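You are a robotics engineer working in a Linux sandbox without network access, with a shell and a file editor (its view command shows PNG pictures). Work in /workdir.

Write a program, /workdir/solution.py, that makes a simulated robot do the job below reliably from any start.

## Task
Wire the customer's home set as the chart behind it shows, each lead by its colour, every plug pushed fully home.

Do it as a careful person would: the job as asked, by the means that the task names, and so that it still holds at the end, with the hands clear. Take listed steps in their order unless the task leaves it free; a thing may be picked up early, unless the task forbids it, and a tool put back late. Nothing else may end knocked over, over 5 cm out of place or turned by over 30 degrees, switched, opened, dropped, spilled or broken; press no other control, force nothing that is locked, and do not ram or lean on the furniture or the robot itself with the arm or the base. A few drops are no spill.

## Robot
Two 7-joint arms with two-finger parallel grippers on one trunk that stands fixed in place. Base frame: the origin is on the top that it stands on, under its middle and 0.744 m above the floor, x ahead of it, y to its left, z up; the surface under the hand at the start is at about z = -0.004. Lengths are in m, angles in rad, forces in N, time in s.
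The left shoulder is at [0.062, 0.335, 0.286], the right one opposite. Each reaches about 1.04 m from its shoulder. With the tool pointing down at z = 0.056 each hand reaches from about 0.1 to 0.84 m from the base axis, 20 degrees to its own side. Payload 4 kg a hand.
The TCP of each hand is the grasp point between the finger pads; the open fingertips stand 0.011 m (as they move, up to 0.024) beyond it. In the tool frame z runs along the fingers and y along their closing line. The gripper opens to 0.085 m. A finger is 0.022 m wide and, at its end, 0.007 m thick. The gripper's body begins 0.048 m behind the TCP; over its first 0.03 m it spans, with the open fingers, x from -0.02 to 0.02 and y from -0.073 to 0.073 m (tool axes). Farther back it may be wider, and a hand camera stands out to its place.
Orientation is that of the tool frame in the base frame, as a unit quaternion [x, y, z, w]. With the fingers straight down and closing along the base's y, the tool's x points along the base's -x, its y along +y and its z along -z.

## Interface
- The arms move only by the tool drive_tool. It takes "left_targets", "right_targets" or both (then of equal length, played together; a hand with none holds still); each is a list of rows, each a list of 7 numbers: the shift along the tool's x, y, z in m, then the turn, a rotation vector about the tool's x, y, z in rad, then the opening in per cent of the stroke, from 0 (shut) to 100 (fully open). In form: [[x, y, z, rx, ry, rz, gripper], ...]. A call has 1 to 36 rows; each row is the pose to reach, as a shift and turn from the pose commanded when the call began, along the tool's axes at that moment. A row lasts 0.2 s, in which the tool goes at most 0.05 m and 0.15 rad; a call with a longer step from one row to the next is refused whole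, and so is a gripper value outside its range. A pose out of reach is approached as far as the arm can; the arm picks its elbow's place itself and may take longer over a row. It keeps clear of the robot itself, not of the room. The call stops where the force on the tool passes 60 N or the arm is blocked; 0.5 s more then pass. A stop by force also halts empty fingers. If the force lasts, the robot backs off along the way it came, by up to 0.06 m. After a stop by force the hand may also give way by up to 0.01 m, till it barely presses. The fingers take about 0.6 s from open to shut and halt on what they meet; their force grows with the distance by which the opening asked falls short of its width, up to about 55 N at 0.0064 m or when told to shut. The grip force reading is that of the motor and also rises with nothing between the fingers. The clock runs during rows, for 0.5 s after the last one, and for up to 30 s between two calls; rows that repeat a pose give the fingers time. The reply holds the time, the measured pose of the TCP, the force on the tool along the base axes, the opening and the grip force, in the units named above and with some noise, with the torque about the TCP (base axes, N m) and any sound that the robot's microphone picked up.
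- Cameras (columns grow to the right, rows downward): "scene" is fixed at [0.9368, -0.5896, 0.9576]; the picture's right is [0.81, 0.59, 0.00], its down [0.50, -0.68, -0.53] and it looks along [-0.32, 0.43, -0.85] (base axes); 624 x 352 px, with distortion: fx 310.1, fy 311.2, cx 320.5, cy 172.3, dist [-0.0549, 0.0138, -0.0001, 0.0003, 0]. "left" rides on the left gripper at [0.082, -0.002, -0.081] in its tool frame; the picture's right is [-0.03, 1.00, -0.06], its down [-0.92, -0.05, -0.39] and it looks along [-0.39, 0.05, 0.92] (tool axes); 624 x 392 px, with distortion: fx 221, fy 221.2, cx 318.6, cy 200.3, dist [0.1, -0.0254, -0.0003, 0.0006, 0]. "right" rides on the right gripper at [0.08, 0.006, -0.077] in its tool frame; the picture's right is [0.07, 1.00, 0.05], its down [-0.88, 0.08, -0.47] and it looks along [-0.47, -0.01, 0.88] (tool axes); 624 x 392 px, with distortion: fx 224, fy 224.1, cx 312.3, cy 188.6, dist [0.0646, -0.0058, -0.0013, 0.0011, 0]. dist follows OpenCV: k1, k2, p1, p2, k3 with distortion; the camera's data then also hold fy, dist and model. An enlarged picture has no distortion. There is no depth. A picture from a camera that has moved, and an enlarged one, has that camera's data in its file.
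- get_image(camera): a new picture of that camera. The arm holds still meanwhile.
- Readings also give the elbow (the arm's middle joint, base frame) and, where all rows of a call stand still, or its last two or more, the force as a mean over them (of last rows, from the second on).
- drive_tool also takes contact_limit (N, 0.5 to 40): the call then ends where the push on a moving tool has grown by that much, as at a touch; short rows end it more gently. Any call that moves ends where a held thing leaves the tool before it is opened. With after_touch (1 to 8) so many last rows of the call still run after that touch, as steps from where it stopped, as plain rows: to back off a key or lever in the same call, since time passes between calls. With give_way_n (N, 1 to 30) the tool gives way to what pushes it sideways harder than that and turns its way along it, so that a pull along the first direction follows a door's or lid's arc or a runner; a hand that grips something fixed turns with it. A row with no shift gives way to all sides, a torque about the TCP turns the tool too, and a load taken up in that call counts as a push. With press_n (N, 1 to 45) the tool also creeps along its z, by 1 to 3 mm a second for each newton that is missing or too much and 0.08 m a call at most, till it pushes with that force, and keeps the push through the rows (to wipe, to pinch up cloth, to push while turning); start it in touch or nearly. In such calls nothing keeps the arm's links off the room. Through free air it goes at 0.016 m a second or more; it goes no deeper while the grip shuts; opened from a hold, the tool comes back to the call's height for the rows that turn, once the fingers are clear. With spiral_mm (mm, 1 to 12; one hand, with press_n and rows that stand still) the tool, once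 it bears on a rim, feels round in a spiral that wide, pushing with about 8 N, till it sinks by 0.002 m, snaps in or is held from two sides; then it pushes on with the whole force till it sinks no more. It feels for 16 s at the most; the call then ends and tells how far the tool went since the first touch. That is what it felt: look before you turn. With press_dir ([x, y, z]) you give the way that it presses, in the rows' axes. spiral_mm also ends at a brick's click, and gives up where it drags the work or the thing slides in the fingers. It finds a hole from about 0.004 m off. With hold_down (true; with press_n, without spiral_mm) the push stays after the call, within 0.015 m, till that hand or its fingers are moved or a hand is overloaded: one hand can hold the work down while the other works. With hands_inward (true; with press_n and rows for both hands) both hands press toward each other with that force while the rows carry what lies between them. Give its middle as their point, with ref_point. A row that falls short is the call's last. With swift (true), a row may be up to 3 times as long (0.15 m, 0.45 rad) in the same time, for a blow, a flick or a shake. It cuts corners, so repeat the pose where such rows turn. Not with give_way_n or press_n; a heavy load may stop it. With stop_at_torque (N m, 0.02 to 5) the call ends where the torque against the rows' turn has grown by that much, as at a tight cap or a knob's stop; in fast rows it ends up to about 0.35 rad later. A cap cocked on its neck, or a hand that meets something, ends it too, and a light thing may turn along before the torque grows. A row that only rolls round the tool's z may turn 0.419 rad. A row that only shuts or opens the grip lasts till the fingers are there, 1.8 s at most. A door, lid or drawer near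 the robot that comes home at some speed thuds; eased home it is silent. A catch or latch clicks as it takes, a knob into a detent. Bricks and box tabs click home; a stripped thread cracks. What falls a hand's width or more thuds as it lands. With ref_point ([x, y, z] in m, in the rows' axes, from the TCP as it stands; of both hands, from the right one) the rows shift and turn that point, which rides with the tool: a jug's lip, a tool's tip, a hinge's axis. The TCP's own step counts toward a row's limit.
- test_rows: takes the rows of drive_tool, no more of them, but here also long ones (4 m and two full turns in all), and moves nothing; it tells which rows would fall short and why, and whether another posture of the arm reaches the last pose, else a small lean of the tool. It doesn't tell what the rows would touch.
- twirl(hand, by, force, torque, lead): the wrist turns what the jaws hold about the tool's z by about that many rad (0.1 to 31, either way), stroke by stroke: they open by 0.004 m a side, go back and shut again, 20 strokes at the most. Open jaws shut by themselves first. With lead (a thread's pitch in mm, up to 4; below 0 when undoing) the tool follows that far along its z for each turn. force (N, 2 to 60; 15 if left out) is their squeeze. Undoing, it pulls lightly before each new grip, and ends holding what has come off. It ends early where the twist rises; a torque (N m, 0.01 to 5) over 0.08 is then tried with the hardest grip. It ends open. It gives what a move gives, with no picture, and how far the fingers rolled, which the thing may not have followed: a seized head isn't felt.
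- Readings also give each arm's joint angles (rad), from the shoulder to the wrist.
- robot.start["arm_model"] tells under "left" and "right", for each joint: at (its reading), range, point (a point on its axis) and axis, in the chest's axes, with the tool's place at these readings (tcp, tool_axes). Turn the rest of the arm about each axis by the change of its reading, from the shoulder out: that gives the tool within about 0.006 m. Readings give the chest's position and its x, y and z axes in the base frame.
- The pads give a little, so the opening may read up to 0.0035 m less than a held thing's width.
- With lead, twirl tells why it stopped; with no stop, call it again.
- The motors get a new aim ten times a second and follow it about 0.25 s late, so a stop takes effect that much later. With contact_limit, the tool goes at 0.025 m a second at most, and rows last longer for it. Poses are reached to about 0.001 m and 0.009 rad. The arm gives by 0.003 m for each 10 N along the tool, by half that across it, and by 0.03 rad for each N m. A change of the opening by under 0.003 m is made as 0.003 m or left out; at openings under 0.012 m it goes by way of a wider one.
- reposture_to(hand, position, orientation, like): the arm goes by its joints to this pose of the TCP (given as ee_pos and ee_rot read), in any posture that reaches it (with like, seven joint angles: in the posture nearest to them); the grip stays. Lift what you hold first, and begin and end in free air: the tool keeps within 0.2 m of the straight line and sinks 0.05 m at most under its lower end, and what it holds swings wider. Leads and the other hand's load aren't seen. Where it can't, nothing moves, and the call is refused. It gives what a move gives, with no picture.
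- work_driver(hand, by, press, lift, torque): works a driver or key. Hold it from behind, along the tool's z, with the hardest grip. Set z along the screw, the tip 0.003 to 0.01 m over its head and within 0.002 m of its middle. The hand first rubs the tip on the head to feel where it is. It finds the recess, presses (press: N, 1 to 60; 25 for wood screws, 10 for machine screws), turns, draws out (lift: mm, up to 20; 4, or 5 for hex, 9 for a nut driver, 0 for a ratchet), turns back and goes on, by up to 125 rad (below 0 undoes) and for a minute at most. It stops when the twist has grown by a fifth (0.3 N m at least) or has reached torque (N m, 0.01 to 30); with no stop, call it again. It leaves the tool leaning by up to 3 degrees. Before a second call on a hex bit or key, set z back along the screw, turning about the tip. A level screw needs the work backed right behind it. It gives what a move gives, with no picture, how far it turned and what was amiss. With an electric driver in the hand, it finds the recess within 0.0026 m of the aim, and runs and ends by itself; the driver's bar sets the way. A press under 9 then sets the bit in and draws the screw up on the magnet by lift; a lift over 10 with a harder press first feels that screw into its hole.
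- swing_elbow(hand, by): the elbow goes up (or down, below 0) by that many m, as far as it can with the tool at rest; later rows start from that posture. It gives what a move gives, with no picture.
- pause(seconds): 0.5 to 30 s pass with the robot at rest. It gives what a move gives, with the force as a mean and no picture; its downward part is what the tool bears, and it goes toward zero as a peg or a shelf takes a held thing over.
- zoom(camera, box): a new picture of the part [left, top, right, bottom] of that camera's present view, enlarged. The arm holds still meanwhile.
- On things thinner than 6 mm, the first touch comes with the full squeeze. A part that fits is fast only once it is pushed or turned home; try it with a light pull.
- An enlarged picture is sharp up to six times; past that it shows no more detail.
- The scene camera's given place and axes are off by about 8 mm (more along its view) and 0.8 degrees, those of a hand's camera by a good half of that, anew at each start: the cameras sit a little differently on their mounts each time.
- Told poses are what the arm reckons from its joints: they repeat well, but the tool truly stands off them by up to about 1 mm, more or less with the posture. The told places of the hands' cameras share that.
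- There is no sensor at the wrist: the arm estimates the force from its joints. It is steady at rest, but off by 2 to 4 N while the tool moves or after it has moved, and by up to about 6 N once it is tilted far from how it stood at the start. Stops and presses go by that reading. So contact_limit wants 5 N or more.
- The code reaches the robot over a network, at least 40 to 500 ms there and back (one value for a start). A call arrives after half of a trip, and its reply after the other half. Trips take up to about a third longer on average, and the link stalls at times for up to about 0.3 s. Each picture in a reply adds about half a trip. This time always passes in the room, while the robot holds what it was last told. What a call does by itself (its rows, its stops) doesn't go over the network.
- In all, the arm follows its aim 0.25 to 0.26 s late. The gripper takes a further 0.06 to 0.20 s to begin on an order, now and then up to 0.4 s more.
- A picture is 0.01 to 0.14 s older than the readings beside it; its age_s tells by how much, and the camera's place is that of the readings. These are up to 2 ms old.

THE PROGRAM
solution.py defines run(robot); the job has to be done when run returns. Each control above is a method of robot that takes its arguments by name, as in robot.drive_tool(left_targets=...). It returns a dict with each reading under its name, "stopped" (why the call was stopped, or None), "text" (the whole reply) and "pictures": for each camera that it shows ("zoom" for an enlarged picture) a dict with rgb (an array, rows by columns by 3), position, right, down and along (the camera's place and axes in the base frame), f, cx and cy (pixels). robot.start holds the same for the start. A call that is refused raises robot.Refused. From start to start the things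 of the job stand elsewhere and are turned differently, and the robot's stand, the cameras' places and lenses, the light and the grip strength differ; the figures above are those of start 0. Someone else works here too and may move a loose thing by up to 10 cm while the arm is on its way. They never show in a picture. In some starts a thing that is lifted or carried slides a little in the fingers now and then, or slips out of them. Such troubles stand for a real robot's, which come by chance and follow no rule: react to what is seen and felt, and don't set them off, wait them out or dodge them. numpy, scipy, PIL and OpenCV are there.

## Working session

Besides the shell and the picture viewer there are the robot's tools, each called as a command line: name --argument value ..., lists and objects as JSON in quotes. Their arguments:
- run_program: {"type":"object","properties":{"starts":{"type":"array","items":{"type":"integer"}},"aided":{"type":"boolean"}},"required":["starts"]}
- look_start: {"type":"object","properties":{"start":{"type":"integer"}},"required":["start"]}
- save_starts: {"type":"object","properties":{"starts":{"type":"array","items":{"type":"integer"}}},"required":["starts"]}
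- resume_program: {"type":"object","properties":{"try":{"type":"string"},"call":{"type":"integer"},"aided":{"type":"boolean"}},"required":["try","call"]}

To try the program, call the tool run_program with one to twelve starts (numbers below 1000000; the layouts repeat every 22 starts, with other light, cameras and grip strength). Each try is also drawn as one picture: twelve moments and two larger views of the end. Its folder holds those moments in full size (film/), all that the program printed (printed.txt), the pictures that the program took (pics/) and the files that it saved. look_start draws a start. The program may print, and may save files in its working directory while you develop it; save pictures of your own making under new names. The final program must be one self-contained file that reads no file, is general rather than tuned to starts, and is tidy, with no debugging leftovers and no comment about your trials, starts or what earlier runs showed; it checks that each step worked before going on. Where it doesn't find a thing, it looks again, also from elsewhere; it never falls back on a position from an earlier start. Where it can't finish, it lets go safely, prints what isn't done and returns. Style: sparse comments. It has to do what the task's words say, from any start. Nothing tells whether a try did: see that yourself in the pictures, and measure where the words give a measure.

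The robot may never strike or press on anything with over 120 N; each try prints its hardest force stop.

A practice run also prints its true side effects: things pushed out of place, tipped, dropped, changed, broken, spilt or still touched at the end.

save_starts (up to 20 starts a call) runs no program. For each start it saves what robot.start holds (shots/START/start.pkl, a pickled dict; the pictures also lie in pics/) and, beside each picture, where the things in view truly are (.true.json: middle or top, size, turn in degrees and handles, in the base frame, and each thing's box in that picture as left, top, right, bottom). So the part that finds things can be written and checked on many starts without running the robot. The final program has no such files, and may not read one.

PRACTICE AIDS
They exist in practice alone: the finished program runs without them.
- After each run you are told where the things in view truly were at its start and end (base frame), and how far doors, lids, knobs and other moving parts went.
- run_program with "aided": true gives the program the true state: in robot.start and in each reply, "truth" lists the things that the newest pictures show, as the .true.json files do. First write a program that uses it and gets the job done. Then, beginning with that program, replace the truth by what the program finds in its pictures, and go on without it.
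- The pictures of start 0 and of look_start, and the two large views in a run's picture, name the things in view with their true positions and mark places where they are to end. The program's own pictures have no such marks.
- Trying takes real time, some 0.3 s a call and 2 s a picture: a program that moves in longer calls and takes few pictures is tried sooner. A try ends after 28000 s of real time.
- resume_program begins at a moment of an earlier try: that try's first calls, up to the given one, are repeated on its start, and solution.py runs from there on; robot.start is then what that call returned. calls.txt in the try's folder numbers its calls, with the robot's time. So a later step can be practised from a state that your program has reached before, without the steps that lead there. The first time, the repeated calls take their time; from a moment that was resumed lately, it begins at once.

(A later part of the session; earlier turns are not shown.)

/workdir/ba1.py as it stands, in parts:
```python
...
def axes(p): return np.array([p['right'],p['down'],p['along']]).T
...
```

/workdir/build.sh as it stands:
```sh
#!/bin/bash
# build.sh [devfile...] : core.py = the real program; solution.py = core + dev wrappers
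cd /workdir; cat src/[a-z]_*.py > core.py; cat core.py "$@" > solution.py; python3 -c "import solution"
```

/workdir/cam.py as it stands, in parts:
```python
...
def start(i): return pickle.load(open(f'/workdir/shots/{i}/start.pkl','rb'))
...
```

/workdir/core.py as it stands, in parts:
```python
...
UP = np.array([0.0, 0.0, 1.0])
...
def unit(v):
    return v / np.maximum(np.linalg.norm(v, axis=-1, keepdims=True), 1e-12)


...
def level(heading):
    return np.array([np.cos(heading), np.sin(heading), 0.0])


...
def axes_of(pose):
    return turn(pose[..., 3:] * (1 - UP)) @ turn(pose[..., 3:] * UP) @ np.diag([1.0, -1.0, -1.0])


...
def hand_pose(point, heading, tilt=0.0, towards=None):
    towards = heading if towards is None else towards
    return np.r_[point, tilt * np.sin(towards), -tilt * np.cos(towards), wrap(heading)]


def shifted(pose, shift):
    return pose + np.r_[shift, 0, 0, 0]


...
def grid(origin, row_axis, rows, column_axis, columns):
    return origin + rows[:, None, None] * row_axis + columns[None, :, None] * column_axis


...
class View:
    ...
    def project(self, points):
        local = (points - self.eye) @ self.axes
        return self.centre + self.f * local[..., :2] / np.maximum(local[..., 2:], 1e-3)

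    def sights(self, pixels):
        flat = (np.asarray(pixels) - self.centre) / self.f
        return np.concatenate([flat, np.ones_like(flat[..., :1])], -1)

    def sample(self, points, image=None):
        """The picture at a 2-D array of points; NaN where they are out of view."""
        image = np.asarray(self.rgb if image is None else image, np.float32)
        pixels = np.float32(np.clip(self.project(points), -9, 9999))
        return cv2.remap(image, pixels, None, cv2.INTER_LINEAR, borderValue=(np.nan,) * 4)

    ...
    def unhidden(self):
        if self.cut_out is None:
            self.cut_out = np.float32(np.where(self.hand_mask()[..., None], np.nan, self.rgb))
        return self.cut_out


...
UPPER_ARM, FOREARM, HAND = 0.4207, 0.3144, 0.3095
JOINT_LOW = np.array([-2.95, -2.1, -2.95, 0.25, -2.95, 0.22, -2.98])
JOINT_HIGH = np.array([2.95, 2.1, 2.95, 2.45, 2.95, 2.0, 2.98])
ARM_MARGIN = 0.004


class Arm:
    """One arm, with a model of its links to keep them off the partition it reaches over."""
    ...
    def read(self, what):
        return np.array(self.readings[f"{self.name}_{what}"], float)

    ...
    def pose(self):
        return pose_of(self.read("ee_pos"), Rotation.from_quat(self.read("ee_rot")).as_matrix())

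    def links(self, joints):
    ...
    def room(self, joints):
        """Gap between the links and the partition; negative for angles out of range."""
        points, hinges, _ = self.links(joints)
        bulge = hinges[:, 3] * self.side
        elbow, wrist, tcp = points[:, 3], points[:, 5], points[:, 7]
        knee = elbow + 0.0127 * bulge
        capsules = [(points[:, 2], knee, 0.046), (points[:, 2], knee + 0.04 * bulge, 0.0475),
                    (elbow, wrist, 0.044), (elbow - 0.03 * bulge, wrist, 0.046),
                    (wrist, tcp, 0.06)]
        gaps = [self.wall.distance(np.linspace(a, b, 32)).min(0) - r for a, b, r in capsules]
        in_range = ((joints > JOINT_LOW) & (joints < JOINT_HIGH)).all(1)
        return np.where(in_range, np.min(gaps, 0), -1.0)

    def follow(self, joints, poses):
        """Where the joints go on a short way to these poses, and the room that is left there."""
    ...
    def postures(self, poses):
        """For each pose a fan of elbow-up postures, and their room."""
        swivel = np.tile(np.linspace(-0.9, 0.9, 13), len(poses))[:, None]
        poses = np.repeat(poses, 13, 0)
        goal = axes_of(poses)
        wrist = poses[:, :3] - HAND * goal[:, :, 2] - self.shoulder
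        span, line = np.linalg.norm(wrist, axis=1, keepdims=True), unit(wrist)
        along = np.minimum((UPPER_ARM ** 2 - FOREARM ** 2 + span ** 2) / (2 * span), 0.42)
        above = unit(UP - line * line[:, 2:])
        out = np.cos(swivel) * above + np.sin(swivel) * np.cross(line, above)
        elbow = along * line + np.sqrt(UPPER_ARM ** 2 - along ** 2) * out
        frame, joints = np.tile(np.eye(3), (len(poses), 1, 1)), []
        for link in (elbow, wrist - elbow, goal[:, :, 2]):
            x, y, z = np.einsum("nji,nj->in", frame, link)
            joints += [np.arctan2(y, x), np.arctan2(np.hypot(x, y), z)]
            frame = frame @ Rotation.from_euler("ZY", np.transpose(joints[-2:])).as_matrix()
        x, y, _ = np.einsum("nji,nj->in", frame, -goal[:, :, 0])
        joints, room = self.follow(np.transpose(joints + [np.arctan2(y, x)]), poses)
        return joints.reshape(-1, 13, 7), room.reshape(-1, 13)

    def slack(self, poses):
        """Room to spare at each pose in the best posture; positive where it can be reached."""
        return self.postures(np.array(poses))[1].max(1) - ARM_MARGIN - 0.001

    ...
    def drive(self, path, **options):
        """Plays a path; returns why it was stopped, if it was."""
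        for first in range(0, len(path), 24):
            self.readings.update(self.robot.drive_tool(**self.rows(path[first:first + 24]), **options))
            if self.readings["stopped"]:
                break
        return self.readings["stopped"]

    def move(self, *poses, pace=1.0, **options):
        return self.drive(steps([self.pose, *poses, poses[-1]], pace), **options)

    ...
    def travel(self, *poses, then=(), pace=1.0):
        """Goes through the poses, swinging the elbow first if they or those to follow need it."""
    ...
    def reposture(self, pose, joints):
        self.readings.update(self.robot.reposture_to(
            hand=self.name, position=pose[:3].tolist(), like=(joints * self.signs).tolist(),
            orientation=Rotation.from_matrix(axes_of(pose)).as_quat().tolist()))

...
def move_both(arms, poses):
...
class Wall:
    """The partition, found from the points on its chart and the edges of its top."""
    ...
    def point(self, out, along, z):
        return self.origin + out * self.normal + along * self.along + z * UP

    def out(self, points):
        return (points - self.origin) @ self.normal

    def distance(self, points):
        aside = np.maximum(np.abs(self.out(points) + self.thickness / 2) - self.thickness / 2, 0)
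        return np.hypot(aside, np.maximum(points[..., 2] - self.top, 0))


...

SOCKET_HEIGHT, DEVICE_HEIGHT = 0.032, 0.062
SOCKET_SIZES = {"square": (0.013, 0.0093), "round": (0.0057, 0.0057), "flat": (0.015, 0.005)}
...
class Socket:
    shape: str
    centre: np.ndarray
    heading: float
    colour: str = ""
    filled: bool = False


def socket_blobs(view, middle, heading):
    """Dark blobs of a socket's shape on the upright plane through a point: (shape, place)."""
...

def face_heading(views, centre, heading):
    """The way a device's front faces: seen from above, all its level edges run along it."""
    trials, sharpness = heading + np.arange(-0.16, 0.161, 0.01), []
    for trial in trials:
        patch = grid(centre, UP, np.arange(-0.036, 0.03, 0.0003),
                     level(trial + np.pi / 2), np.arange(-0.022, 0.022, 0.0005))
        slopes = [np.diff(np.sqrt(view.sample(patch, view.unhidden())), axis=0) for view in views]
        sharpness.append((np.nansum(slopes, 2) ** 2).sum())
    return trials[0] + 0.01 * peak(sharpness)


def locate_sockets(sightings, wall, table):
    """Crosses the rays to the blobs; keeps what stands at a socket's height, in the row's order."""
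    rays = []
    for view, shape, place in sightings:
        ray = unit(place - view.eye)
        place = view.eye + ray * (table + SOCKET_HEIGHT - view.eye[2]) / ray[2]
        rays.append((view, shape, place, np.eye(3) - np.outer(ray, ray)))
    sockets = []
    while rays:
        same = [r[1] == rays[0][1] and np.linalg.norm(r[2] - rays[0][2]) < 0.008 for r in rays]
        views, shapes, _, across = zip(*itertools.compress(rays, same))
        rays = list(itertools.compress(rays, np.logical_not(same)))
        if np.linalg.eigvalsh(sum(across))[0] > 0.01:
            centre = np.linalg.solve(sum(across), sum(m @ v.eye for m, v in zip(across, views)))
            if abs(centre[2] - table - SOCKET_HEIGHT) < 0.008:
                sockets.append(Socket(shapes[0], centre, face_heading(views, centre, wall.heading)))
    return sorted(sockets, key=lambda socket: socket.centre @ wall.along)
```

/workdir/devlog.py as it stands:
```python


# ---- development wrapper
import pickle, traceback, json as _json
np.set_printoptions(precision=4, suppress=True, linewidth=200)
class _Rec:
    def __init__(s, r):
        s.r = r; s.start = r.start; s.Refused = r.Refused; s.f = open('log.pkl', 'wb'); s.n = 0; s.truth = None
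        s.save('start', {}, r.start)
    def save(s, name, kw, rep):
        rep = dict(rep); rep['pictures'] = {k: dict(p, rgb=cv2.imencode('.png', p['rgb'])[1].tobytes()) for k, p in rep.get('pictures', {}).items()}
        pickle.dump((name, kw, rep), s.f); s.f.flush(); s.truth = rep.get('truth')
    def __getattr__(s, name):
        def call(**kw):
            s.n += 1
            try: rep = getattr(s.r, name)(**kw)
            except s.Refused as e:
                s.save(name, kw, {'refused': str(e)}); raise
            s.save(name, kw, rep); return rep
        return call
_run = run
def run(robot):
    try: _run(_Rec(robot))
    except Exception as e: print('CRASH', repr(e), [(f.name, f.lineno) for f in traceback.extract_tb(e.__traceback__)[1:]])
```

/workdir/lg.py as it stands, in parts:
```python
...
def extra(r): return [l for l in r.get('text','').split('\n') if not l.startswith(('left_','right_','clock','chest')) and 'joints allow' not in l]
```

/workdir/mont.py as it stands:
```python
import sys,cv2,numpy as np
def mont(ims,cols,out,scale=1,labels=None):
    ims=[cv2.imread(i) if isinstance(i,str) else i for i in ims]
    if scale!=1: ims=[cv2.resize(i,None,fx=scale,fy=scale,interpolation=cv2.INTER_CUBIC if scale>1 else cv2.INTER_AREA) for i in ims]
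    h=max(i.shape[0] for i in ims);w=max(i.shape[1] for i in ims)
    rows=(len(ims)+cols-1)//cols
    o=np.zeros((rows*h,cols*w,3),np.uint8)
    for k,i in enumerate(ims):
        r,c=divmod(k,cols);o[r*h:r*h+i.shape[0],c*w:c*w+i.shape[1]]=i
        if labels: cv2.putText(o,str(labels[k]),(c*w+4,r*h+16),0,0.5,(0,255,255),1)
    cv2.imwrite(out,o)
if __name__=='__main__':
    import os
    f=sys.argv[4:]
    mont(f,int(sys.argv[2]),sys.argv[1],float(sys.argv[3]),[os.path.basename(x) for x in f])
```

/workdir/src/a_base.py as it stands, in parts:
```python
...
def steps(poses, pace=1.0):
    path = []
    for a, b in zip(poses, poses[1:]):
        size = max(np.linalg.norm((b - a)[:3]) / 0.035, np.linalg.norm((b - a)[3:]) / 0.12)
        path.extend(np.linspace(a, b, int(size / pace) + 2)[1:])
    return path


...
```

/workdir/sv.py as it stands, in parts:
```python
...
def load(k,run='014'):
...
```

View /workdir/v/a.png

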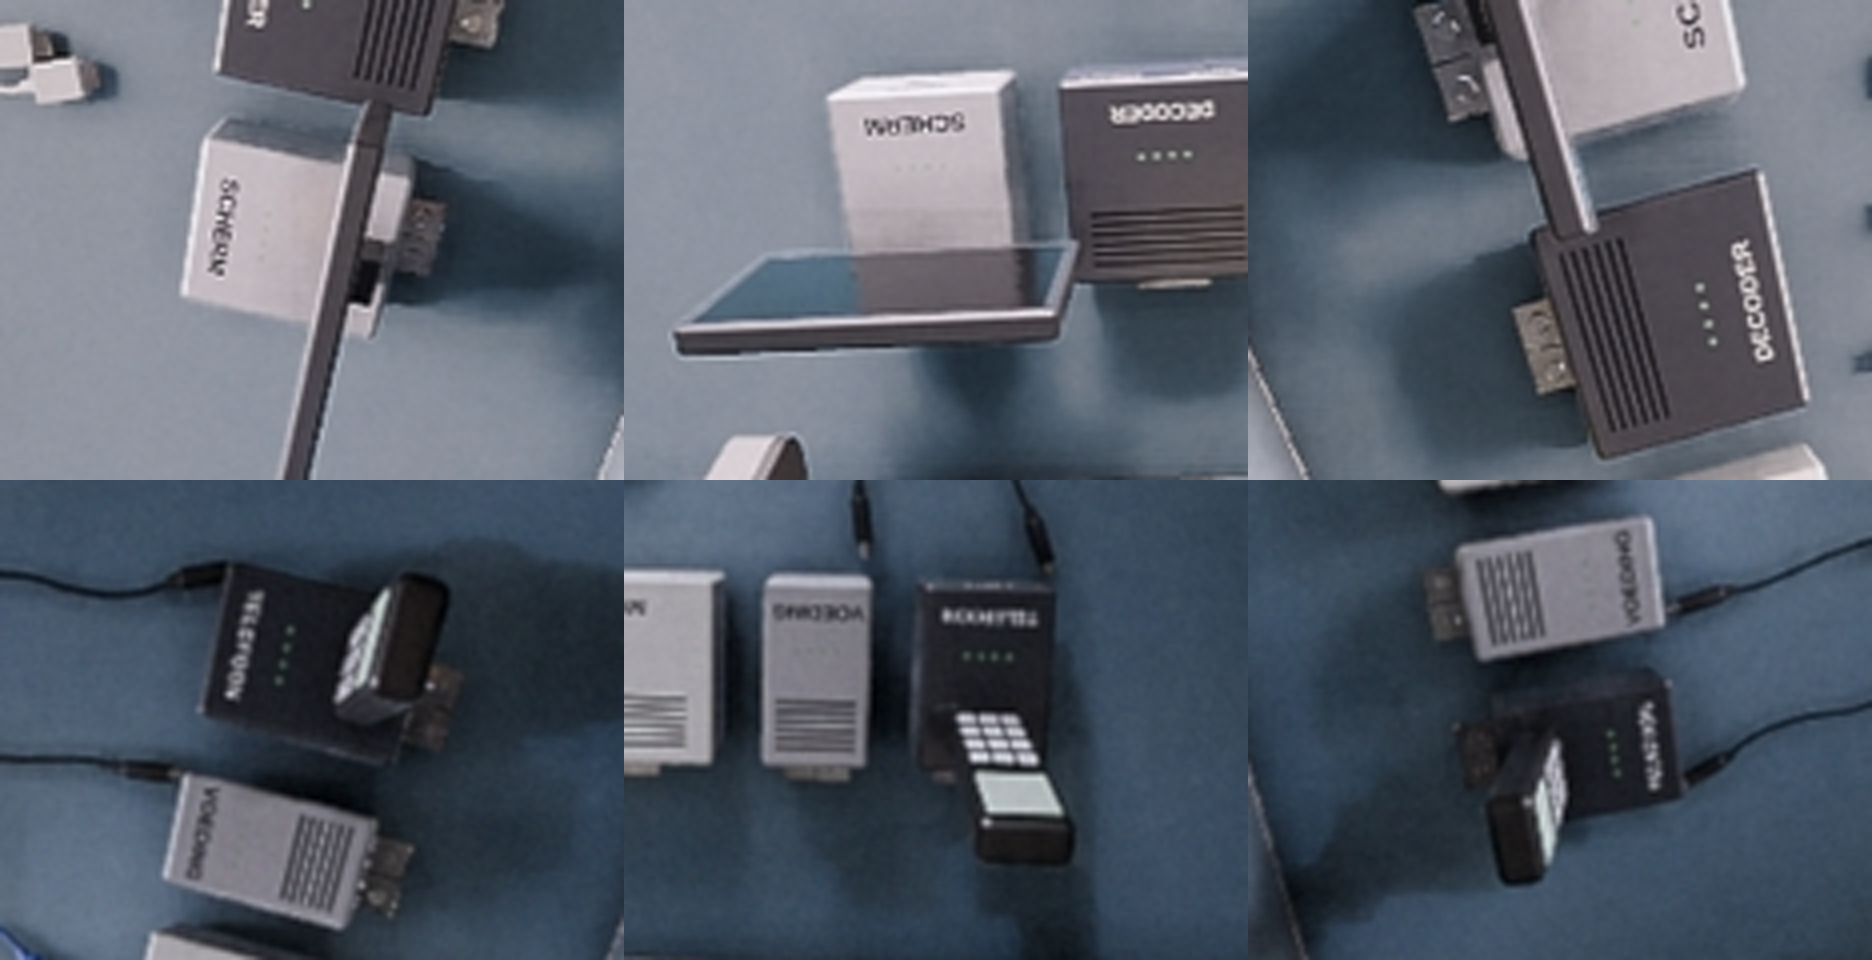

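```bash
cd /workdir && python3 - <<'E'
p='src/e_socket.py'; s=open(p).read()
a=s.index("def face_heading"); b=s.index("def locate_sockets")
s=s[:a]+s[b:]
s=s.replace("Socket(shapes[0], centre, face_heading(views, centre, wall.heading))","Socket(shapes[0], centre)").replace("    heading: float\n","").replace("0.032, 0.062","0.033, 0.062")
open(p,'w').write(s)
E
./build.sh; cat >> sv.py <<'E'
def socks(V,C):
    w=C['wall']; T=C['table']
    S=[b[1] for v in V if v.kind=='sock' for b in core.socket_blobs(v,w.point(0.257,v.pose[:3]@w.along,T+0.032),w.heading)]
    tt=np.sort([s@w.along for s in S if abs(s[2]-T-0.033)<0.007]); return [w.point(0.2575,g.mean(),T+0.033) for g in np.split(tt,np.flatnonzero(np.diff(tt)>0.01)+1)]
E
cat > t8.py <<'E'
from sv import *
from core import *
V,w,T,t0=pickle.load(open('v/t7.pkl','rb')); V=sorted(V,key=lambda v:v.arm)
def tri(*o):
    A=b=0
    for i,u,v in o:
        q=V[i]; d=unit(q.axes@q.sights(q.c+(np.array([u%624,v%480])+0.5)/4-0.5)); M=np.eye(3)-np.outer(d,d); A=A+M; b=b+M@q.eye
    X=np.linalg.solve(A,b); return np.array([w.out(X)-0.257,X@w.along-t0,X[2]-T])
print('screen',tri((0,357,145),(1,1060,312),(2,1598,230)),'handset',tri((3,398,576),(4,1072,818),(5,1543,878)),tri((3,376,690),(4,977,818),(5,1530,775)),'dev',tri((0,217,72),(1,1061,80),(2,1760,172)))
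for k in range(11,22):
    V,C,L=load(k); w=C['wall']; S=socks(V,C); arms=[Arm(None,h,{}) for h in('left','right')]
    for a in arms: a.wall=w
    def need(p,head,lift,off=0):
        tl=np.arange(-10,41,2); best=(99,'')
        for a in arms:
            ok=np.all([a.slack([hand_pose(p+d-0.021*axes_of(hand_pose(p,head,t))[:,2],head,t) for t in np.radians(tl)])>0 for d in (0*UP,lift)],0)
            if ok.any(): best=min(best,(tl[ok][0],a.name[0]))
        return '%d%s'%best
    P={tuple(o['centre']):o for v in V for o in v.truth if 'plug' in o['name']}
    print(k,len(S),'y %.2f..%.2f'%(S[0][1],S[-1][1]),' '.join(need(s+0.045*w.normal,w.heading,0.04*UP) for s in S),'|',' '.join(o['name'][:3]+need(np.array(o['centre'])+0.007*level(np.radians(o['yaw']-90)),np.radians(o['yaw']-90),0.04*UP) for o in sorted(P.values(),key=lambda o:o['centre'][1])))
print([o for o in P.values() if 'white' in o['name']])
E
python3 t8.py
```

```text
screen [-0.0749  0.6558  0.175 ] handset [-0.0917 -0.0207  0.1748] [-0.0928  0.0208  0.1679] dev [-0.0005  0.6617  0.0511]
11 12 y -0.56..0.16 -4r -6r -6r -4r -4r -2r -2r 0r 6r 6l 2l 2l | bla14r gre8r bla-4r gre8r blu6r blu-2r red10r red4r yel99 yel99
12 12 y -0.65..0.07 -2r -6r -6r -6r -6r -6r -4r -2r 0r 6r 12l 6l | bla2r bla0r gre14r gre99 blu-4r blu-2r red10r red12r yel99 yel99
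13 12 y -0.65..0.06 -2r -4r -6r -6r -6r -4r -4r -2r 2r 6r 14r 10l | bla-2r bla10r gre99 gre20r blu20r blu14r red2r red0r yel8r yel10r
14 12 y -0.42..0.32 -2r -4r -4r -4r -2r 0r 2r 4r 0l -4l -4l -6l | bla14r bla10r gre6r gre-4r blu20r blu4r red6r red16l yel0l yel4l
15 12 y -0.62..0.10 -4r -6r -6r -6r -6r -4r -4r -2r 2r 8r 8l 4l | bla0r bla0r gre6r gre20r blu-2r blu0r red16r red99 yel99 yel99
16 12 y -0.47..0.27 0r -2r -4r -2r -2r 0r 0r 2r 4l 0l -2l -6l | bla2r bla-2r gre28r gre6r blu6r blu20r red4r red28r yel99 yel14l
17 12 y -0.49..0.24 0r -2r -4r -4r -4r -2r -2r 0r 4r 0l -2l -4l | bla14r bla22r gre-2r gre10r blu32r blu26r red20r yel6r red26r yel8l
18 12 y -0.45..0.28 -6r -6r -6r -6r -4r -2r 2r 4r 2l -2l -2l -4l | bla4r bla6r gre28r blu12r gre30r blu0r red10r red12r yel2l yel14l
19 12 y -0.52..0.20 -6r -6r -6r -4r -4r -2r 0r 2r 6r 2l 0l 0l | bla6r bla6r gre12r gre18r blu20r blu18r red22r red22r yel8l yel-2l
20 12 y -0.46..0.28 -4r -6r -6r -6r -6r -4r -2r 0r 2l -2l -4l -6l | bla-4r bla-4r gre99 blu4r gre99 blu-2r red18l red14l yel6l yel8l
21 12 y -0.62..0.10 -4r -6r -6r -6r -6r -6r -4r -2r 2r 6r 6l 2l | bla4r bla-4r gre99 gre4r red16r blu2r red99 blu4r yel12l yel99
[]
```

```bash
cd /workdir
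cat > t9.py <<'E'
from sv import *
from core import *
import core
for k,c in ((11,'yellow'),(12,'yellow'),(15,'yellow'),(20,'green'),(17,'blue'),(18,'green')):
    V,C,L=load(k); w=C['wall']; arms=[Arm(None,h,{}) for h in('left','right')]
    for o in L[0][2]['truth']:
      if o['name']==c+' plug':
        head=np.radians(o['yaw']-90); p=np.array(o['centre'])-0.004*level(head); s=''
        for a in arms:
            a.wall=w
            for offs in ((0,),(-40,-30,-20,-10,10,20,30,40,60,-60)):
                G=[(t,d) for t in range(16,50,2) for d in offs]; P=[hand_pose(p,head,np.radians(t),head+np.radians(d)) for t,d in G]
                P=np.array([shifted(q,-0.021*axes_of(q)[:,2]) for q in P]); J,R=a.postures(P); i,j=np.unravel_index(R.argmax(),R.shape)
                s+=' | %s room %.1f tilt %d off %d q6 %.2f'%(a.name[0],R.max()*1000,*G[i],J[i,j,5])
        print(k,o['centre'],'out %.3f'%(w.out(p)-0.257),s)
E
python3 t9.py
```

```text
11 [0.743, -0.042, 0.0] out 0.108  | l room -4.6 tilt 28 off 0 q6 0.68 | l room 13.3 tilt 32 off -40 q6 0.31 | r room 7.4 tilt 34 off 0 q6 0.28 | r room 13.4 tilt 32 off 20 q6 0.27
11 [0.799, -0.001, 0.0] out 0.155  | l room -18.6 tilt 34 off 0 q6 0.63 | l room 7.4 tilt 36 off -40 q6 0.27 | r room -14.4 tilt 38 off 0 q6 0.24 | r room -11.8 tilt 40 off 20 q6 0.37
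12 [0.791, -0.123, 0.001] out 0.151  | l room -22.8 tilt 40 off 0 q6 0.25 | l room -26.2 tilt 44 off -10 q6 0.23 | r room -30.6 tilt 34 off 0 q6 0.83 | r room 7.9 tilt 32 off 40 q6 0.29
12 [0.739, -0.044, 0.001] out 0.085  | l room 4.4 tilt 26 off 0 q6 0.54 | l room 6.2 tilt 28 off -10 q6 0.46 | r room -15.4 tilt 26 off 0 q6 0.85 | r room 18.7 tilt 28 off 60 q6 0.45
15 [0.743, -0.072, -0.004] out 0.097  | l room 1.1 tilt 34 off 0 q6 0.30 | l room 3.3 tilt 30 off -10 q6 0.43 | r room -13.3 tilt 28 off 0 q6 0.85 | r room 23.4 tilt 28 off 60 q6 0.41
15 [0.784, -0.036, -0.004] out 0.131  | l room 1.9 tilt 34 off 0 q6 0.31 | l room 2.0 tilt 38 off -10 q6 0.24 | r room -46.0 tilt 28 off 0 q6 1.03 | r room 7.0 tilt 40 off 60 q6 0.31
20 [0.809, -0.281, 0.001] out 0.209  | l room -1000.0 tilt 16 off 0 q6 -7.80 | l room -47.5 tilt 46 off -20 q6 0.60 | r room -3.5 tilt 38 off 0 q6 0.22 | r room 1.5 tilt 38 off 30 q6 0.24
20 [0.815, -0.225, 0.001] out 0.218  | l room -1000.0 tilt 16 off 0 q6 -3.28 | l room -47.5 tilt 40 off -40 q6 0.71 | r room -3.9 tilt 32 off 0 q6 0.25 | r room -2.8 tilt 40 off 10 q6 0.23
17 [0.816, -0.172, 0.0] out 0.181  | l room -1000.0 tilt 16 off 0 q6 -2.42 | l room -46.0 tilt 46 off -40 q6 0.42 | r room 16.4 tilt 34 off 0 q6 0.26 | r room 15.6 tilt 34 off -10 q6 0.26
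17 [0.793, -0.128, 0.0] out 0.162  | l room -46.0 tilt 40 off 0 q6 0.80 | l room -31.8 tilt 44 off -40 q6 0.24 | r room 23.3 tilt 32 off 0 q6 0.28 | r room 25.0 tilt 36 off 10 q6 0.25
18 [0.79, -0.292, -0.002] out 0.180  | l room -1000.0 tilt 16 off 0 q6 0.73 | l room -46.0 tilt 48 off -40 q6 0.53 | r room 14.2 tilt 36 off 0 q6 0.26 | r room 14.7 tilt 36 off -10 q6 0.24
18 [0.794, -0.228, 0.0] out 0.180  | l room -1000.0 tilt 16 off 0 q6 -7.90 | l room -46.0 tilt 40 off -40 q6 0.65 | r room 14.7 tilt 36 off 0 q6 0.28 | r room 15.3 tilt 32 off -10 q6 0.24
```

```bash
cd /workdir && python3 - <<'E'
from sv import *
W={}
for k in (15,20):
    V,C,L=load(k); w=C['wall']; W[L[0][2]['truth'][0]['centre'][0]]=(float(w.heading),float(w.origin@w.normal),float(w.top),float(w.thickness))
open('dev_touch.py','w').write('WALLS=%r\n'%W+'''
def run(robot):
    readings = dict(robot.start); key = robot.start['truth'][0]['centre'][0]
    arms = [Arm(robot, n, readings) for n in ("left", "right")]
    wall = Wall.__new__(Wall); wall.heading, d, wall.top, wall.thickness = WALLS[key]
    wall.normal, wall.along = level(wall.heading), level(wall.heading + np.pi / 2); wall.origin = d * wall.normal
    move_both(arms, [hand_pose([*a.pose[:2], max(0.425, a.pose[2])], a.pose[5]) for a in arms])
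    move_both(arms, [hand_pose([*a.pose[:2], 0.5], a.pose[5], t, 0.0) for a, t in zip(arms, (0.35, 0.21))])
    park = {a.name: hand_pose([0.52, 0.4 * a.side, 0.5], 0, 0.25) for a in arms}
    for a in arms:
        a.wall = wall; a.reposture(park[a.name], a.postures(park[a.name][None])[0][0, 6])
    for a, az, sws in ([(arms[1], 0.08, (4, 6, 8, 9, 10, 11, 12)), (arms[0], -0.42, (2, 4, 6, 8))] if d < 0.35 else [(arms[1], 0.4, (3, 5, 6, 7, 9, 11)), (arms[0], -0.45, (2, 4, 6, 8, 10))]):
        P = np.array([hand_pose((a.shoulder + r * level(az)) * (1 - UP) + 0.1 * UP, az, 0.42) for r in np.arange(0.66, 0.9, 0.002)])
        P = P[wall.out(P[:, :3]) > 0.31]
        J, R = a.postures(P)
        a.travel(hand_pose(wall.point(0.15, a.pose[:3] @ wall.along, 0.47), 0, 0.3), shifted(P[0], 0.15 * UP))
        for j in sws:
            j = 12 - j if a.side < 0 else j
            i = int(np.argmax(R[:, j] < 0.012))
            home = shifted(P[0], 0.15 * UP); Jh, Rh = a.postures(home[None])
            if Rh[0, j] < 0.008: continue
            a.move(home); a.reposture(home, Jh[0, j])
            path = steps([home, P[i], P[-1]], 0.06); q = Jh[0, j][None]; rooms = []
            for p in path: q, r = a.follow(q, p); rooms.append(r[0])
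            rooms = np.array(rooms); last = 0
            for lim in np.arange(0.008, -0.022, -0.002):
                n = int(np.argmax(rooms < lim))
                if n <= last or rooms[n] < -0.5: continue
                a.drive(path[last:n:8] + [path[n]] * 2); last = n
                if readings['stopped'] or 'leant' in readings['text']: break
            a.drive(path[:last][::-8] + [home])
        a.move(home); a.travel(hand_pose(wall.point(0.15, park[a.name][:3] @ wall.along, 0.47), 0, 0.3), park[a.name])
''')
E
./build.sh dev_touch.py devlog.py
```

```text
(no output)
```

run_program --starts '[15,20]' --aided true

```text
start 15: the program ran to its end; ended at 234 s after 135 calls; force stops 0; side effects: none; picture: runs/015_start15/film.png
truly, at the start (base frame, m): green lead middle [0.773, -0.524, -0.006]; green plug middle [0.664, -0.461, -0.004], turned 52.0 degrees; green plug middle [0.726, -0.433, -0.003], turned 48.0 degrees; black lead middle [0.707, -0.598, -0.005]; black plug middle [0.587, -0.655, -0.004], turned 110.0 degrees; black plug middle [0.615, -0.568, -0.004], turned 110.0 degrees; red lead middle [0.775, -0.302, -0.008]; red plug middle [0.681, -0.222, -0.004], turned 18.0 degrees; red plug middle [0.802, -0.175, -0.004], turned 6.0 degrees; yellow lead middle [0.853, -0.116, -0.006]; yellow plug middle [0.743, -0.072, -0.004], turned 56.0 degrees; yellow plug middle [0.784, -0.036, -0.004], turned 58.0 degrees; blue lead middle [0.742, -0.411, -0.008]; blue plug middle [0.63, -0.397, -0.004], turned 69.0 degrees; blue plug middle [0.65, -0.345, -0.004], turned 69.0 degrees; white lead middle [0.88, -0.033, -0.007]
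truly, at the end (base frame, m): green lead middle [0.773, -0.524, -0.006]; green plug middle [0.664, -0.461, -0.004], turned 52.0 degrees; green plug middle [0.726, -0.433, -0.003], turned 48.0 degrees; black lead middle [0.707, -0.598, -0.005]; black plug middle [0.587, -0.655, -0.004], turned 110.0 degrees; black plug middle [0.615, -0.568, -0.004], turned 110.0 degrees; red lead middle [0.775, -0.302, -0.008]; red plug middle [0.681, -0.222, -0.004], turned 18.0 degrees; red plug middle [0.802, -0.175, -0.004], turned 6.0 degrees; yellow lead middle [0.853, -0.116, -0.006]; yellow plug middle [0.743, -0.072, -0.004], turned 56.0 degrees; yellow plug middle [0.784, -0.036, -0.004], turned 58.0 degrees; blue lead middle [0.742, -0.411, -0.008]; blue plug middle [0.63, -0.397, -0.004], turned 69.0 degrees; blue plug middle [0.65, -0.345, -0.004], turned 69.0 degrees; white lead middle [0.88, -0.033, -0.007]

start 20: the program ran to its end; ended at 255 s after 151 calls; force stops 0; side effects: none; picture: runs/015_start20/film.png
truly, at the start (base frame, m): green lead middle [0.917, -0.271, -0.009]; green plug middle [0.809, -0.281, 0.001], turned 72.0 degrees; green plug middle [0.815, -0.225, 0.001], turned 95.0 degrees; black lead middle [0.74, -0.415, -0.003]; black plug middle [0.632, -0.491, 0.001], turned 114.0 degrees; black plug middle [0.635, -0.384, 0.001], turned 101.0 degrees; red lead middle [0.743, -0.06, -0.003]; red plug middle [0.649, -0.026, 0.001], turned 41.0 degrees; red plug middle [0.658, 0.03, 0.001], turned 52.0 degrees; yellow lead middle [0.754, 0.14, -0.003]; yellow plug middle [0.64, 0.114, 0.001], turned 95.0 degrees; yellow plug middle [0.654, 0.171, 0.001], turned 68.0 degrees; blue lead middle [0.745, -0.188,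 -0.003]; blue plug middle [0.671, -0.24, 0.001], turned 49.0 degrees; blue plug middle [0.631, -0.175, 0.001], turned 78.0 degrees; white lead middle [0.773, 0.256, -0.002]
truly, at the end (base frame, m): green lead middle [0.917, -0.271, -0.009]; green plug middle [0.809, -0.281, 0.001], turned 72.0 degrees; green plug middle [0.815, -0.225, 0.001], turned 95.0 degrees; black lead middle [0.74, -0.415, -0.003]; black plug middle [0.632, -0.491, 0.001], turned 114.0 degrees; black plug middle [0.635, -0.384, 0.001], turned 101.0 degrees; red lead middle [0.743, -0.06, -0.003]; red plug middle [0.649, -0.026, 0.001], turned 41.0 degrees; red plug middle [0.658, 0.03, 0.001], turned 52.0 degrees; yellow lead middle [0.754, 0.14, -0.003]; yellow plug middle [0.64, 0.114, 0.001], turned 95.0 degrees; yellow plug middle [0.654, 0.171, 0.001], turned 68.0 degrees; blue lead middle [0.745, -0.188, -0.003]; blue plug middle [0.671, -0.24, 0.001], turned 49.0 degrees; blue plug middle [0.631, -0.175, 0.001], turned 78.0 degrees; white lead middle [0.773, 0.256, -0.002]
```

```bash
cd /workdir && cat > t10.py <<'E'
from sv import *
from core import *
D=[]
for k in (20,15):
    w=pickle.load(open(f'runs/014_start{k}/wall.pkl','rb')); L=lg.read(f'runs/015_start{k}'); seq=[]
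    for n,kw,r in L[5:]+[('reposture_to',{},{})]:
        if n=='reposture_to':
            if seq:
                i=int(np.argmin([s[0] for s in seq])); room,a,q,r0=seq[i]; P,H,_=a.links(q); u=unit(P[0,3]+0.0127*a.side*H[0,3]-P[0,2]); nn=unit(np.cross(u,w.along)); nn*=-np.sign(nn[2]); e=w.point(-w.thickness,0,w.top)
                s=np.linalg.solve(np.c_[u,-w.along,nn],e-P[0,2]); roll=np.degrees(np.arcsin(-a.side*nn@H[0,3])); D.append((k,a.name,q,bool(lg.extra(r0))))
                print(k,a.name,'s %.3f d %.4f roll %.1f'%(s[0],s[2],roll),'rooms',np.round([x[0]*1000 for x in seq[max(0,i-3):i+1]],1),'Fz',[x[3][a.name+'_force'][2] for x in seq[max(0,i-3):i+1]],[x[-60:] for x in lg.extra(r0)])
            seq=[]; continue
        h='left' if 'left_targets' in kw else 'right'; a=Arm(None,h,r); a.wall=w; q=(a.read('joint angles')*a.signs)[None]; seq.append((a.room(q)[0],a,q,r))
pickle.dump(D,open('v/touch.pkl','wb'))
E
python3 t10.py
```

```text
20 right s 0.240 d 0.1544 roll -2.0 rooms [106.2] Fz [0.1] []
20 right s 0.284 d 0.0547 roll -17.1 rooms [ 3.3  0.5  0.3 -0.7] Fz [0.5, 0.2, 0.8, -0.5] ['the right upper arm leant on something, up to 13 N']
20 right s 0.281 d 0.0460 roll -0.1 rooms [ 4.   0.8 -0.  -1.3] Fz [-0.3, -1.5, 1.3, -1.1] ['the right upper arm leant on something, up to 22 N']
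20 right s 0.283 d 0.0389 roll 16.9 rooms [-5.6 -4.9 -6.4 -7. ] Fz [-1.3, -0.1, -0.8, 0.6] ['the right upper arm leant on something, up to 56 N', 'hardest press of base, trunk or arm so far: 56 N']
20 right s 0.287 d 0.0356 roll 26.7 rooms [ -4.7  -6.4  -8.5 -10.4] Fz [-2.0, -2.6, -1.2, 0.1] ['the right upper arm leant on something, up to 15 N', 'hardest press of base, trunk or arm so far: 60 N', 'stops so far: 1']
20 right s 0.290 d 0.0334 roll 32.2 rooms [ -6.7  -9.6 -12.2 -12.3] Fz [-1.0, -1.3, -0.2, 1.0] ['the right upper arm leant on something, up to 13 N', 'hardest press of base, trunk or arm so far: 60 N', 'stops so far: 1']
20 right s 0.295 d 0.0304 roll 39.2 rooms [-10.8 -11.4 -12.6 -15.4] Fz [-0.5, -0.1, 1.2, -0.8] ['the right upper arm leant on something, up to 5 N', 'hardest press of base, trunk or arm so far: 60 N', 'stops so far: 1']
20 right s 0.304 d 0.0271 roll 47.9 rooms [-11.6 -11.7 -16.2 -18.4] Fz [-0.1, -0.8, -1.5, -2.0] ['hardest press of base, trunk or arm so far: 60 N', 'stops so far: 1']
20 left s 0.244 d 0.0527 roll -42.9 rooms [ -5.6  -6.5  -8.6 -10.6] Fz [1.9, 1.2, 0.3, 0.4] ['the left upper arm leant on something, up to 26 N', 'hardest press of base, trunk or arm so far: 60 N', 'stops so far: 1']
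20 left s 0.248 d 0.0517 roll -30.4 rooms [-2.9 -4.8 -5.9 -7.6] Fz [1.5, 1.7, 1.1, 0.3] ['the left upper arm leant on something, up to 18 N', 'hardest press of base, trunk or arm so far: 60 N', 'stops so far: 1']
20 left s 0.258 d 0.0500 roll -17.1 rooms [ 1.6 -2.2 -3.7 -4.1] Fz [0.8, 1.1, 0.3, 0.9] ['the left upper arm leant on something, up to 24 N', 'hardest press of base, trunk or arm so far: 60 N', 'stops so far: 1']
20 left s 0.275 d 0.0464 roll -0.5 rooms [ 4.2  2.8 -0.5 -1.2] Fz [1.6, 0.9, 1.4, 0.0] ['the left upper arm leant on something, up to 21 N', 'hardest press of base, trunk or arm so far: 60 N', 'stops so far: 1']
15 right s 0.244 d 0.1411 roll -31.5 rooms [82.  81.6] Fz [1.4, 0.8] []
15 right s 0.279 d 0.0605 roll -39.5 rooms [ 0.7 -0.9 -2.7 -3.4] Fz [1.3, -0.5, 1.5, 1.3] ['the right upper arm leant on something, up to 14 N']
15 right s 0.292 d 0.0565 roll -25.6 rooms [ 4.2  2.7 -2.1 -2.5] Fz [2.5, 2.6, 0.8, 0.6] ['the right upper arm leant on something, up to 6 N']
15 right s 0.300 d 0.0539 roll -17.9 rooms [ 3.9  2.4  1.2 -1.9] Fz [1.6, 0.1, 2.9, 2.7] ['the right upper arm leant on something, up to 6 N']
15 right s 0.311 d 0.0496 roll -9.2 rooms [ 2.3 -0.1 -1.1 -2.2] Fz [1.4, 0.0, 0.8, 1.4] ['the right upper arm leant on something, up to 11 N']
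15 right s 0.337 d 0.0367 roll 10.8 rooms [-2.9 -5.3 -7.1 -9.2] Fz [0.2, 2.6, 2.3, 2.0] ['the right upper arm leant on something, up to 9 N']
15 right s 0.359 d 0.0597 roll 20.5 rooms [-0.6  0.9 -3.4 -5.2] Fz [1.1, 1.1, 0.2, 0.9] ['the right forearm leant on something, up to 5 N']
15 left s 0.375 d 0.0563 roll -38.1 rooms [ -4.7  -8.3 -10.1 -12.8] Fz [0.1, 0.0, -0.1, -0.3] []
15 left s 0.380 d 0.0513 roll -22.6 rooms [-0.  -5.8 -7.3 -9.6] Fz [-0.9, 0.3, 0.2, 0.0] ['the left upper arm leant on something, up to 11 N']
15 left s 0.387 d 0.0461 roll -6.7 rooms [ 4.2 -2.1 -2.7 -5.6] Fz [-1.6, -0.8, -0.1, -2.0] ['the left upper arm leant on something, up to 21 N']
15 left s 0.395 d 0.0565 roll 11.5 rooms [ 3.  -1.5 -2.9 -4.6] Fz [-0.6, -0.6, -1.0, -1.6] ['the left forearm leant on something, up to 5 N']
15 left s 0.407 d 0.0786 roll 25.1 rooms [-3.6 -3.3 -3.7 -4.3] Fz [-1.1, -1.9, -0.8, -1.5] ['the left forearm leant on something, up to 29 N']
```

```bash
cd /workdir && python3 - <<'E'
p='src/c_arm.py'; s=open(p).read()
a=s.index("        bulge = hinges"); b=s.index("        in_range =")
s=s[:a]+'''        outward = hinges[:, 3] * self.side
        ends = [(points[:, 2], points[:, 3] + 0.0127 * outward),
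                (points[:, 3], points[:, 5]), (points[:, 5], points[:, 7])]
        gaps = []
        for (a, b), (share, bend, radius) in zip(ends, LINK_SHAPES):
            bend, radius = (np.interp(np.linspace(0, 1, 32), share, v)[:, None] for v in (bend, radius))
            balls = np.linspace(a, b, 32) + bend[..., None] * outward
            gaps.append((self.wall.distance(balls) - radius).min(0))
'''+s[b:]
s=s.replace('''ARM_MARGIN = 0.004
''','''# Upper arm, forearm and wrist as bent tubes: share of the length, outward bend, radius.
LINK_SHAPES = [((0.5, 0.58, 0.68, 0.8, 1), (0, 0.012, 0.025, 0.028, 0.026), (0.046, 0.046, 0.046, 0.044, 0.046)),
               ((0, 0.4, 0.7, 1), (-0.026, -0.022, 0, 0), (0.045, 0.042, 0.038, 0.045)),
               ((0, 1), (0, 0), (0.06, 0.06))]
ARM_MARGIN = 0.003
''').replace("np.linspace(-0.9, 0.9, 13)","np.linspace(-1.05, 1.05, 15)").replace("poses, 13, 0","poses, 15, 0").replace("-1, 13","-1, 15").replace("-2.95, 0.22, -2.98","-2.95, 0.18, -2.98")
open(p,'w').write(s)
E
./build.sh; python3 - <<'E'
from sv import *
from core import *
o=[]
for k,h,q,c in pickle.load(open('v/touch.pkl','rb')):
    a=Arm(None,h,{}); a.wall=pickle.load(open(f'runs/014_start{k}/wall.pkl','rb')); o.append(round(float(a.room(q)[0]*1000),1))
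print(o)
E
python3 t9.py | grep -E "^(20|15)"
```

```text
[108.1, 1.5, 0.2, -0.2, 0.1, 0.2, 0.1, 0.7, -1.7, -0.7, -0.5, 0.8, 87.7, 0.2, -0.0, 0.4, 0.1, -3.1, -2.2, -4.9, -3.8, -2.1, -2.1, -1.7]
15 [0.743, -0.072, -0.004] out 0.097  | l room 5.7 tilt 32 off 0 q6 0.36 | l room 6.2 tilt 34 off -20 q6 0.41 | r room -9.9 tilt 28 off 0 q6 0.85 | r room 25.6 tilt 28 off 60 q6 0.41
15 [0.784, -0.036, -0.004] out 0.131  | l room 4.4 tilt 34 off 0 q6 0.31 | l room 4.8 tilt 38 off -10 q6 0.24 | r room -42.1 tilt 46 off 0 q6 0.81 | r room 9.2 tilt 40 off 60 q6 0.31
20 [0.809, -0.281, 0.001] out 0.209  | l room -1000.0 tilt 16 off 0 q6 3.13 | l room -44.4 tilt 48 off -20 q6 0.56 | r room -1.1 tilt 36 off 0 q6 0.20 | r room 5.0 tilt 38 off 30 q6 0.24
20 [0.815, -0.225, 0.001] out 0.218  | l room -1000.0 tilt 16 off 0 q6 -35.07 | l room -44.4 tilt 42 off -40 q6 0.68 | r room 1.6 tilt 38 off 0 q6 0.19 | r room 0.2 tilt 38 off 10 q6 0.22
```

```bash
cd /workdir && cat > t11.py <<'E'
from sv import *
from core import *
from mont import mont
ims=[]
for k in range(11,22):
    V,C,L=load(k); w=C['wall']; T=C['table']; W=[v for v in V if v.kind=='mid']; mid=np.mean([v.pose[:3]@w.along for v in W])
    G=grid(w.point(0.257,mid,T+0.004),w.normal,np.arange(-0.03,0.36,0.0016),w.along,np.arange(-0.52,0.52,0.0016))
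    S=np.array([v.sample(G,v.unhidden()) for v in W]); D=np.array([np.linalg.norm(G-v.eye,axis=2) for v in W])+np.isnan(S[...,0])
    ims.append(np.uint8(np.nan_to_num(np.take_along_axis(S,D.argmin(0)[None,...,None],0)[0]))[...,::-1])
mont(ims,3,'v/a.png',labels=list(range(11,22)))
E
python3 t11.py
```

```text
(no output)
```

View /workdir/v/a.png

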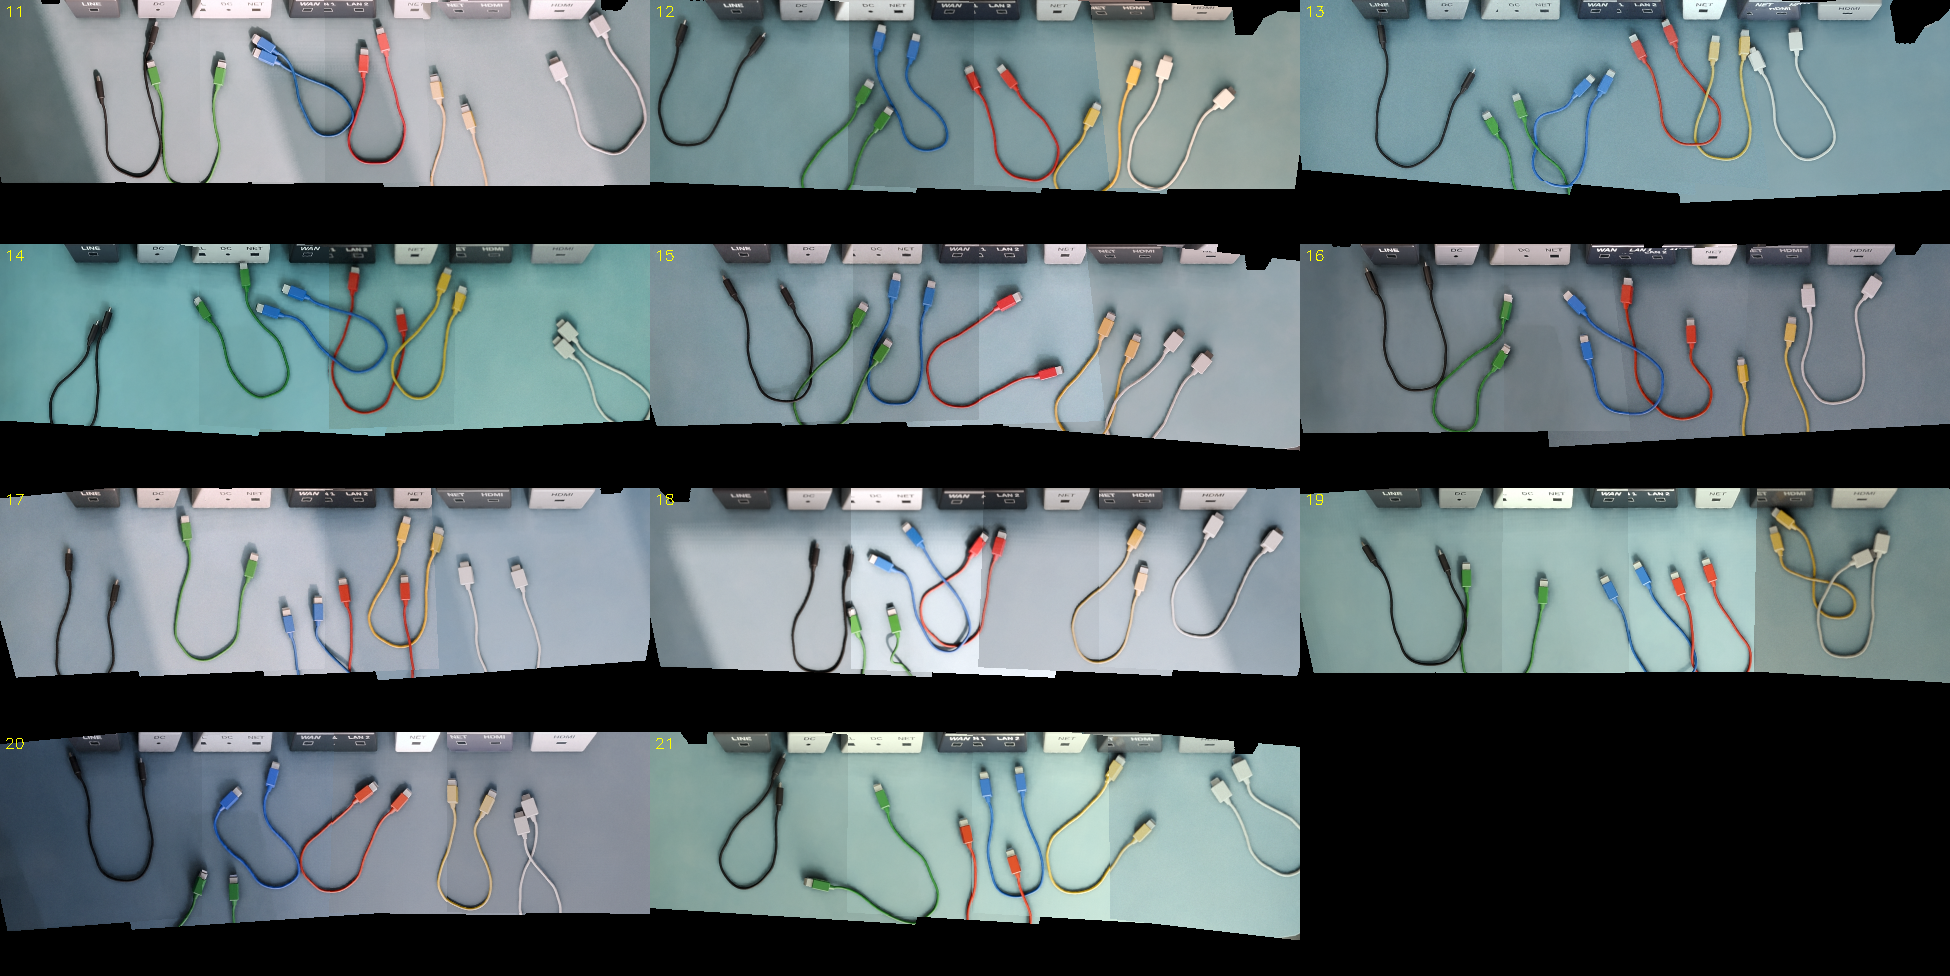

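```bash
cd /workdir && cat > t12.py <<'E'
from sv import *
from core import *
from mont import mont
ims=[]; im1=np.full((500,620,3),128,np.uint8); im2=im1.copy(); sizes={}
BGR=dict(black=(0,0,0),green=(0,200,0),blue=(255,0,0),red=(0,0,255),yellow=(0,255,255),white=(255,255,255))
for k in range(11,22):
    V,C,L=load(k); w=C['wall']; T=C['table']
    P={tuple(o['centre']):o for v in V for o in v.truth if 'plug' in o['name']}
    for o in P.values(): sizes.setdefault(o['name'],set()).add(tuple(o['size']))
    for v in V:
        if v.kind in('mid','low'):
            t=v.pose[:3]@w.along; G=grid(w.point(0.26,t-0.25,T+0.011),w.normal,np.arange(0,0.28,0.003),w.along,np.arange(0,0.5,0.003)); I=np.log(v.sample(G,v.unhidden())+10)
            for o in P.values():
                d=np.linalg.norm((G-o['centre'])[...,:2],axis=2); 
                if d.min()>0.003 or np.isnan(I[d<0.02]).any(): continue
                D=np.median(I[d<0.004],0)-np.nanmedian(I[d<0.04],0); a,b=(D[0]-D[1])/2**.5,(D[0]+D[1]-2*D[2])/6**.5; c=BGR[o['name'].split()[0]]
                cv2.circle(im1,(int(200+a*250),int(280-b*250)),2,c,-1); cv2.circle(im2,(int(20+np.hypot(a,b)*450),int(150-D.mean()*200)),2,c,-1)
        if v.kind=='plug':
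            o=min(P.values(),key=lambda o:np.linalg.norm(v.project(np.array(o['centre']))-[312,194]))
            if (k,o['name'][:3]) in((11,'whi'),(14,'whi'),(14,'bla'),(11,'yel'),(18,'gre'),(20,'whi'),(21,'bla'),(11,'blu'),(17,'blu'),(19,'yel'),(15,'whi'),(11,'bla')) and (k,o['name']) not in [i[0] for i in ims]: ims.append(((k,o['name']),v.rgb[30:360,157:467,::-1]))
cv2.line(im1,(200,0),(200,500),0); cv2.line(im1,(0,280),(620,280),0); cv2.line(im2,(0,150),(620,150),0)
mont([i[1] for i in ims],6,'v/a.png',labels=[i[0][0] for i in ims]); mont([im1,im2],2,'v/b.png'); print({k:sorted(v) for k,v in sizes.items() if k[:3] in('whi','bla','red')})
E
python3 t12.py
```

```text
{'black plug': [(0.011, 0.011, 0.044), (0.011, 0.011, 0.045), (0.012, 0.012, 0.045), (0.012, 0.012, 0.046)], 'red plug': [(0.014, 0.012, 0.047), (0.014, 0.012, 0.048), (0.014, 0.013, 0.048), (0.015, 0.013, 0.049)]}
```

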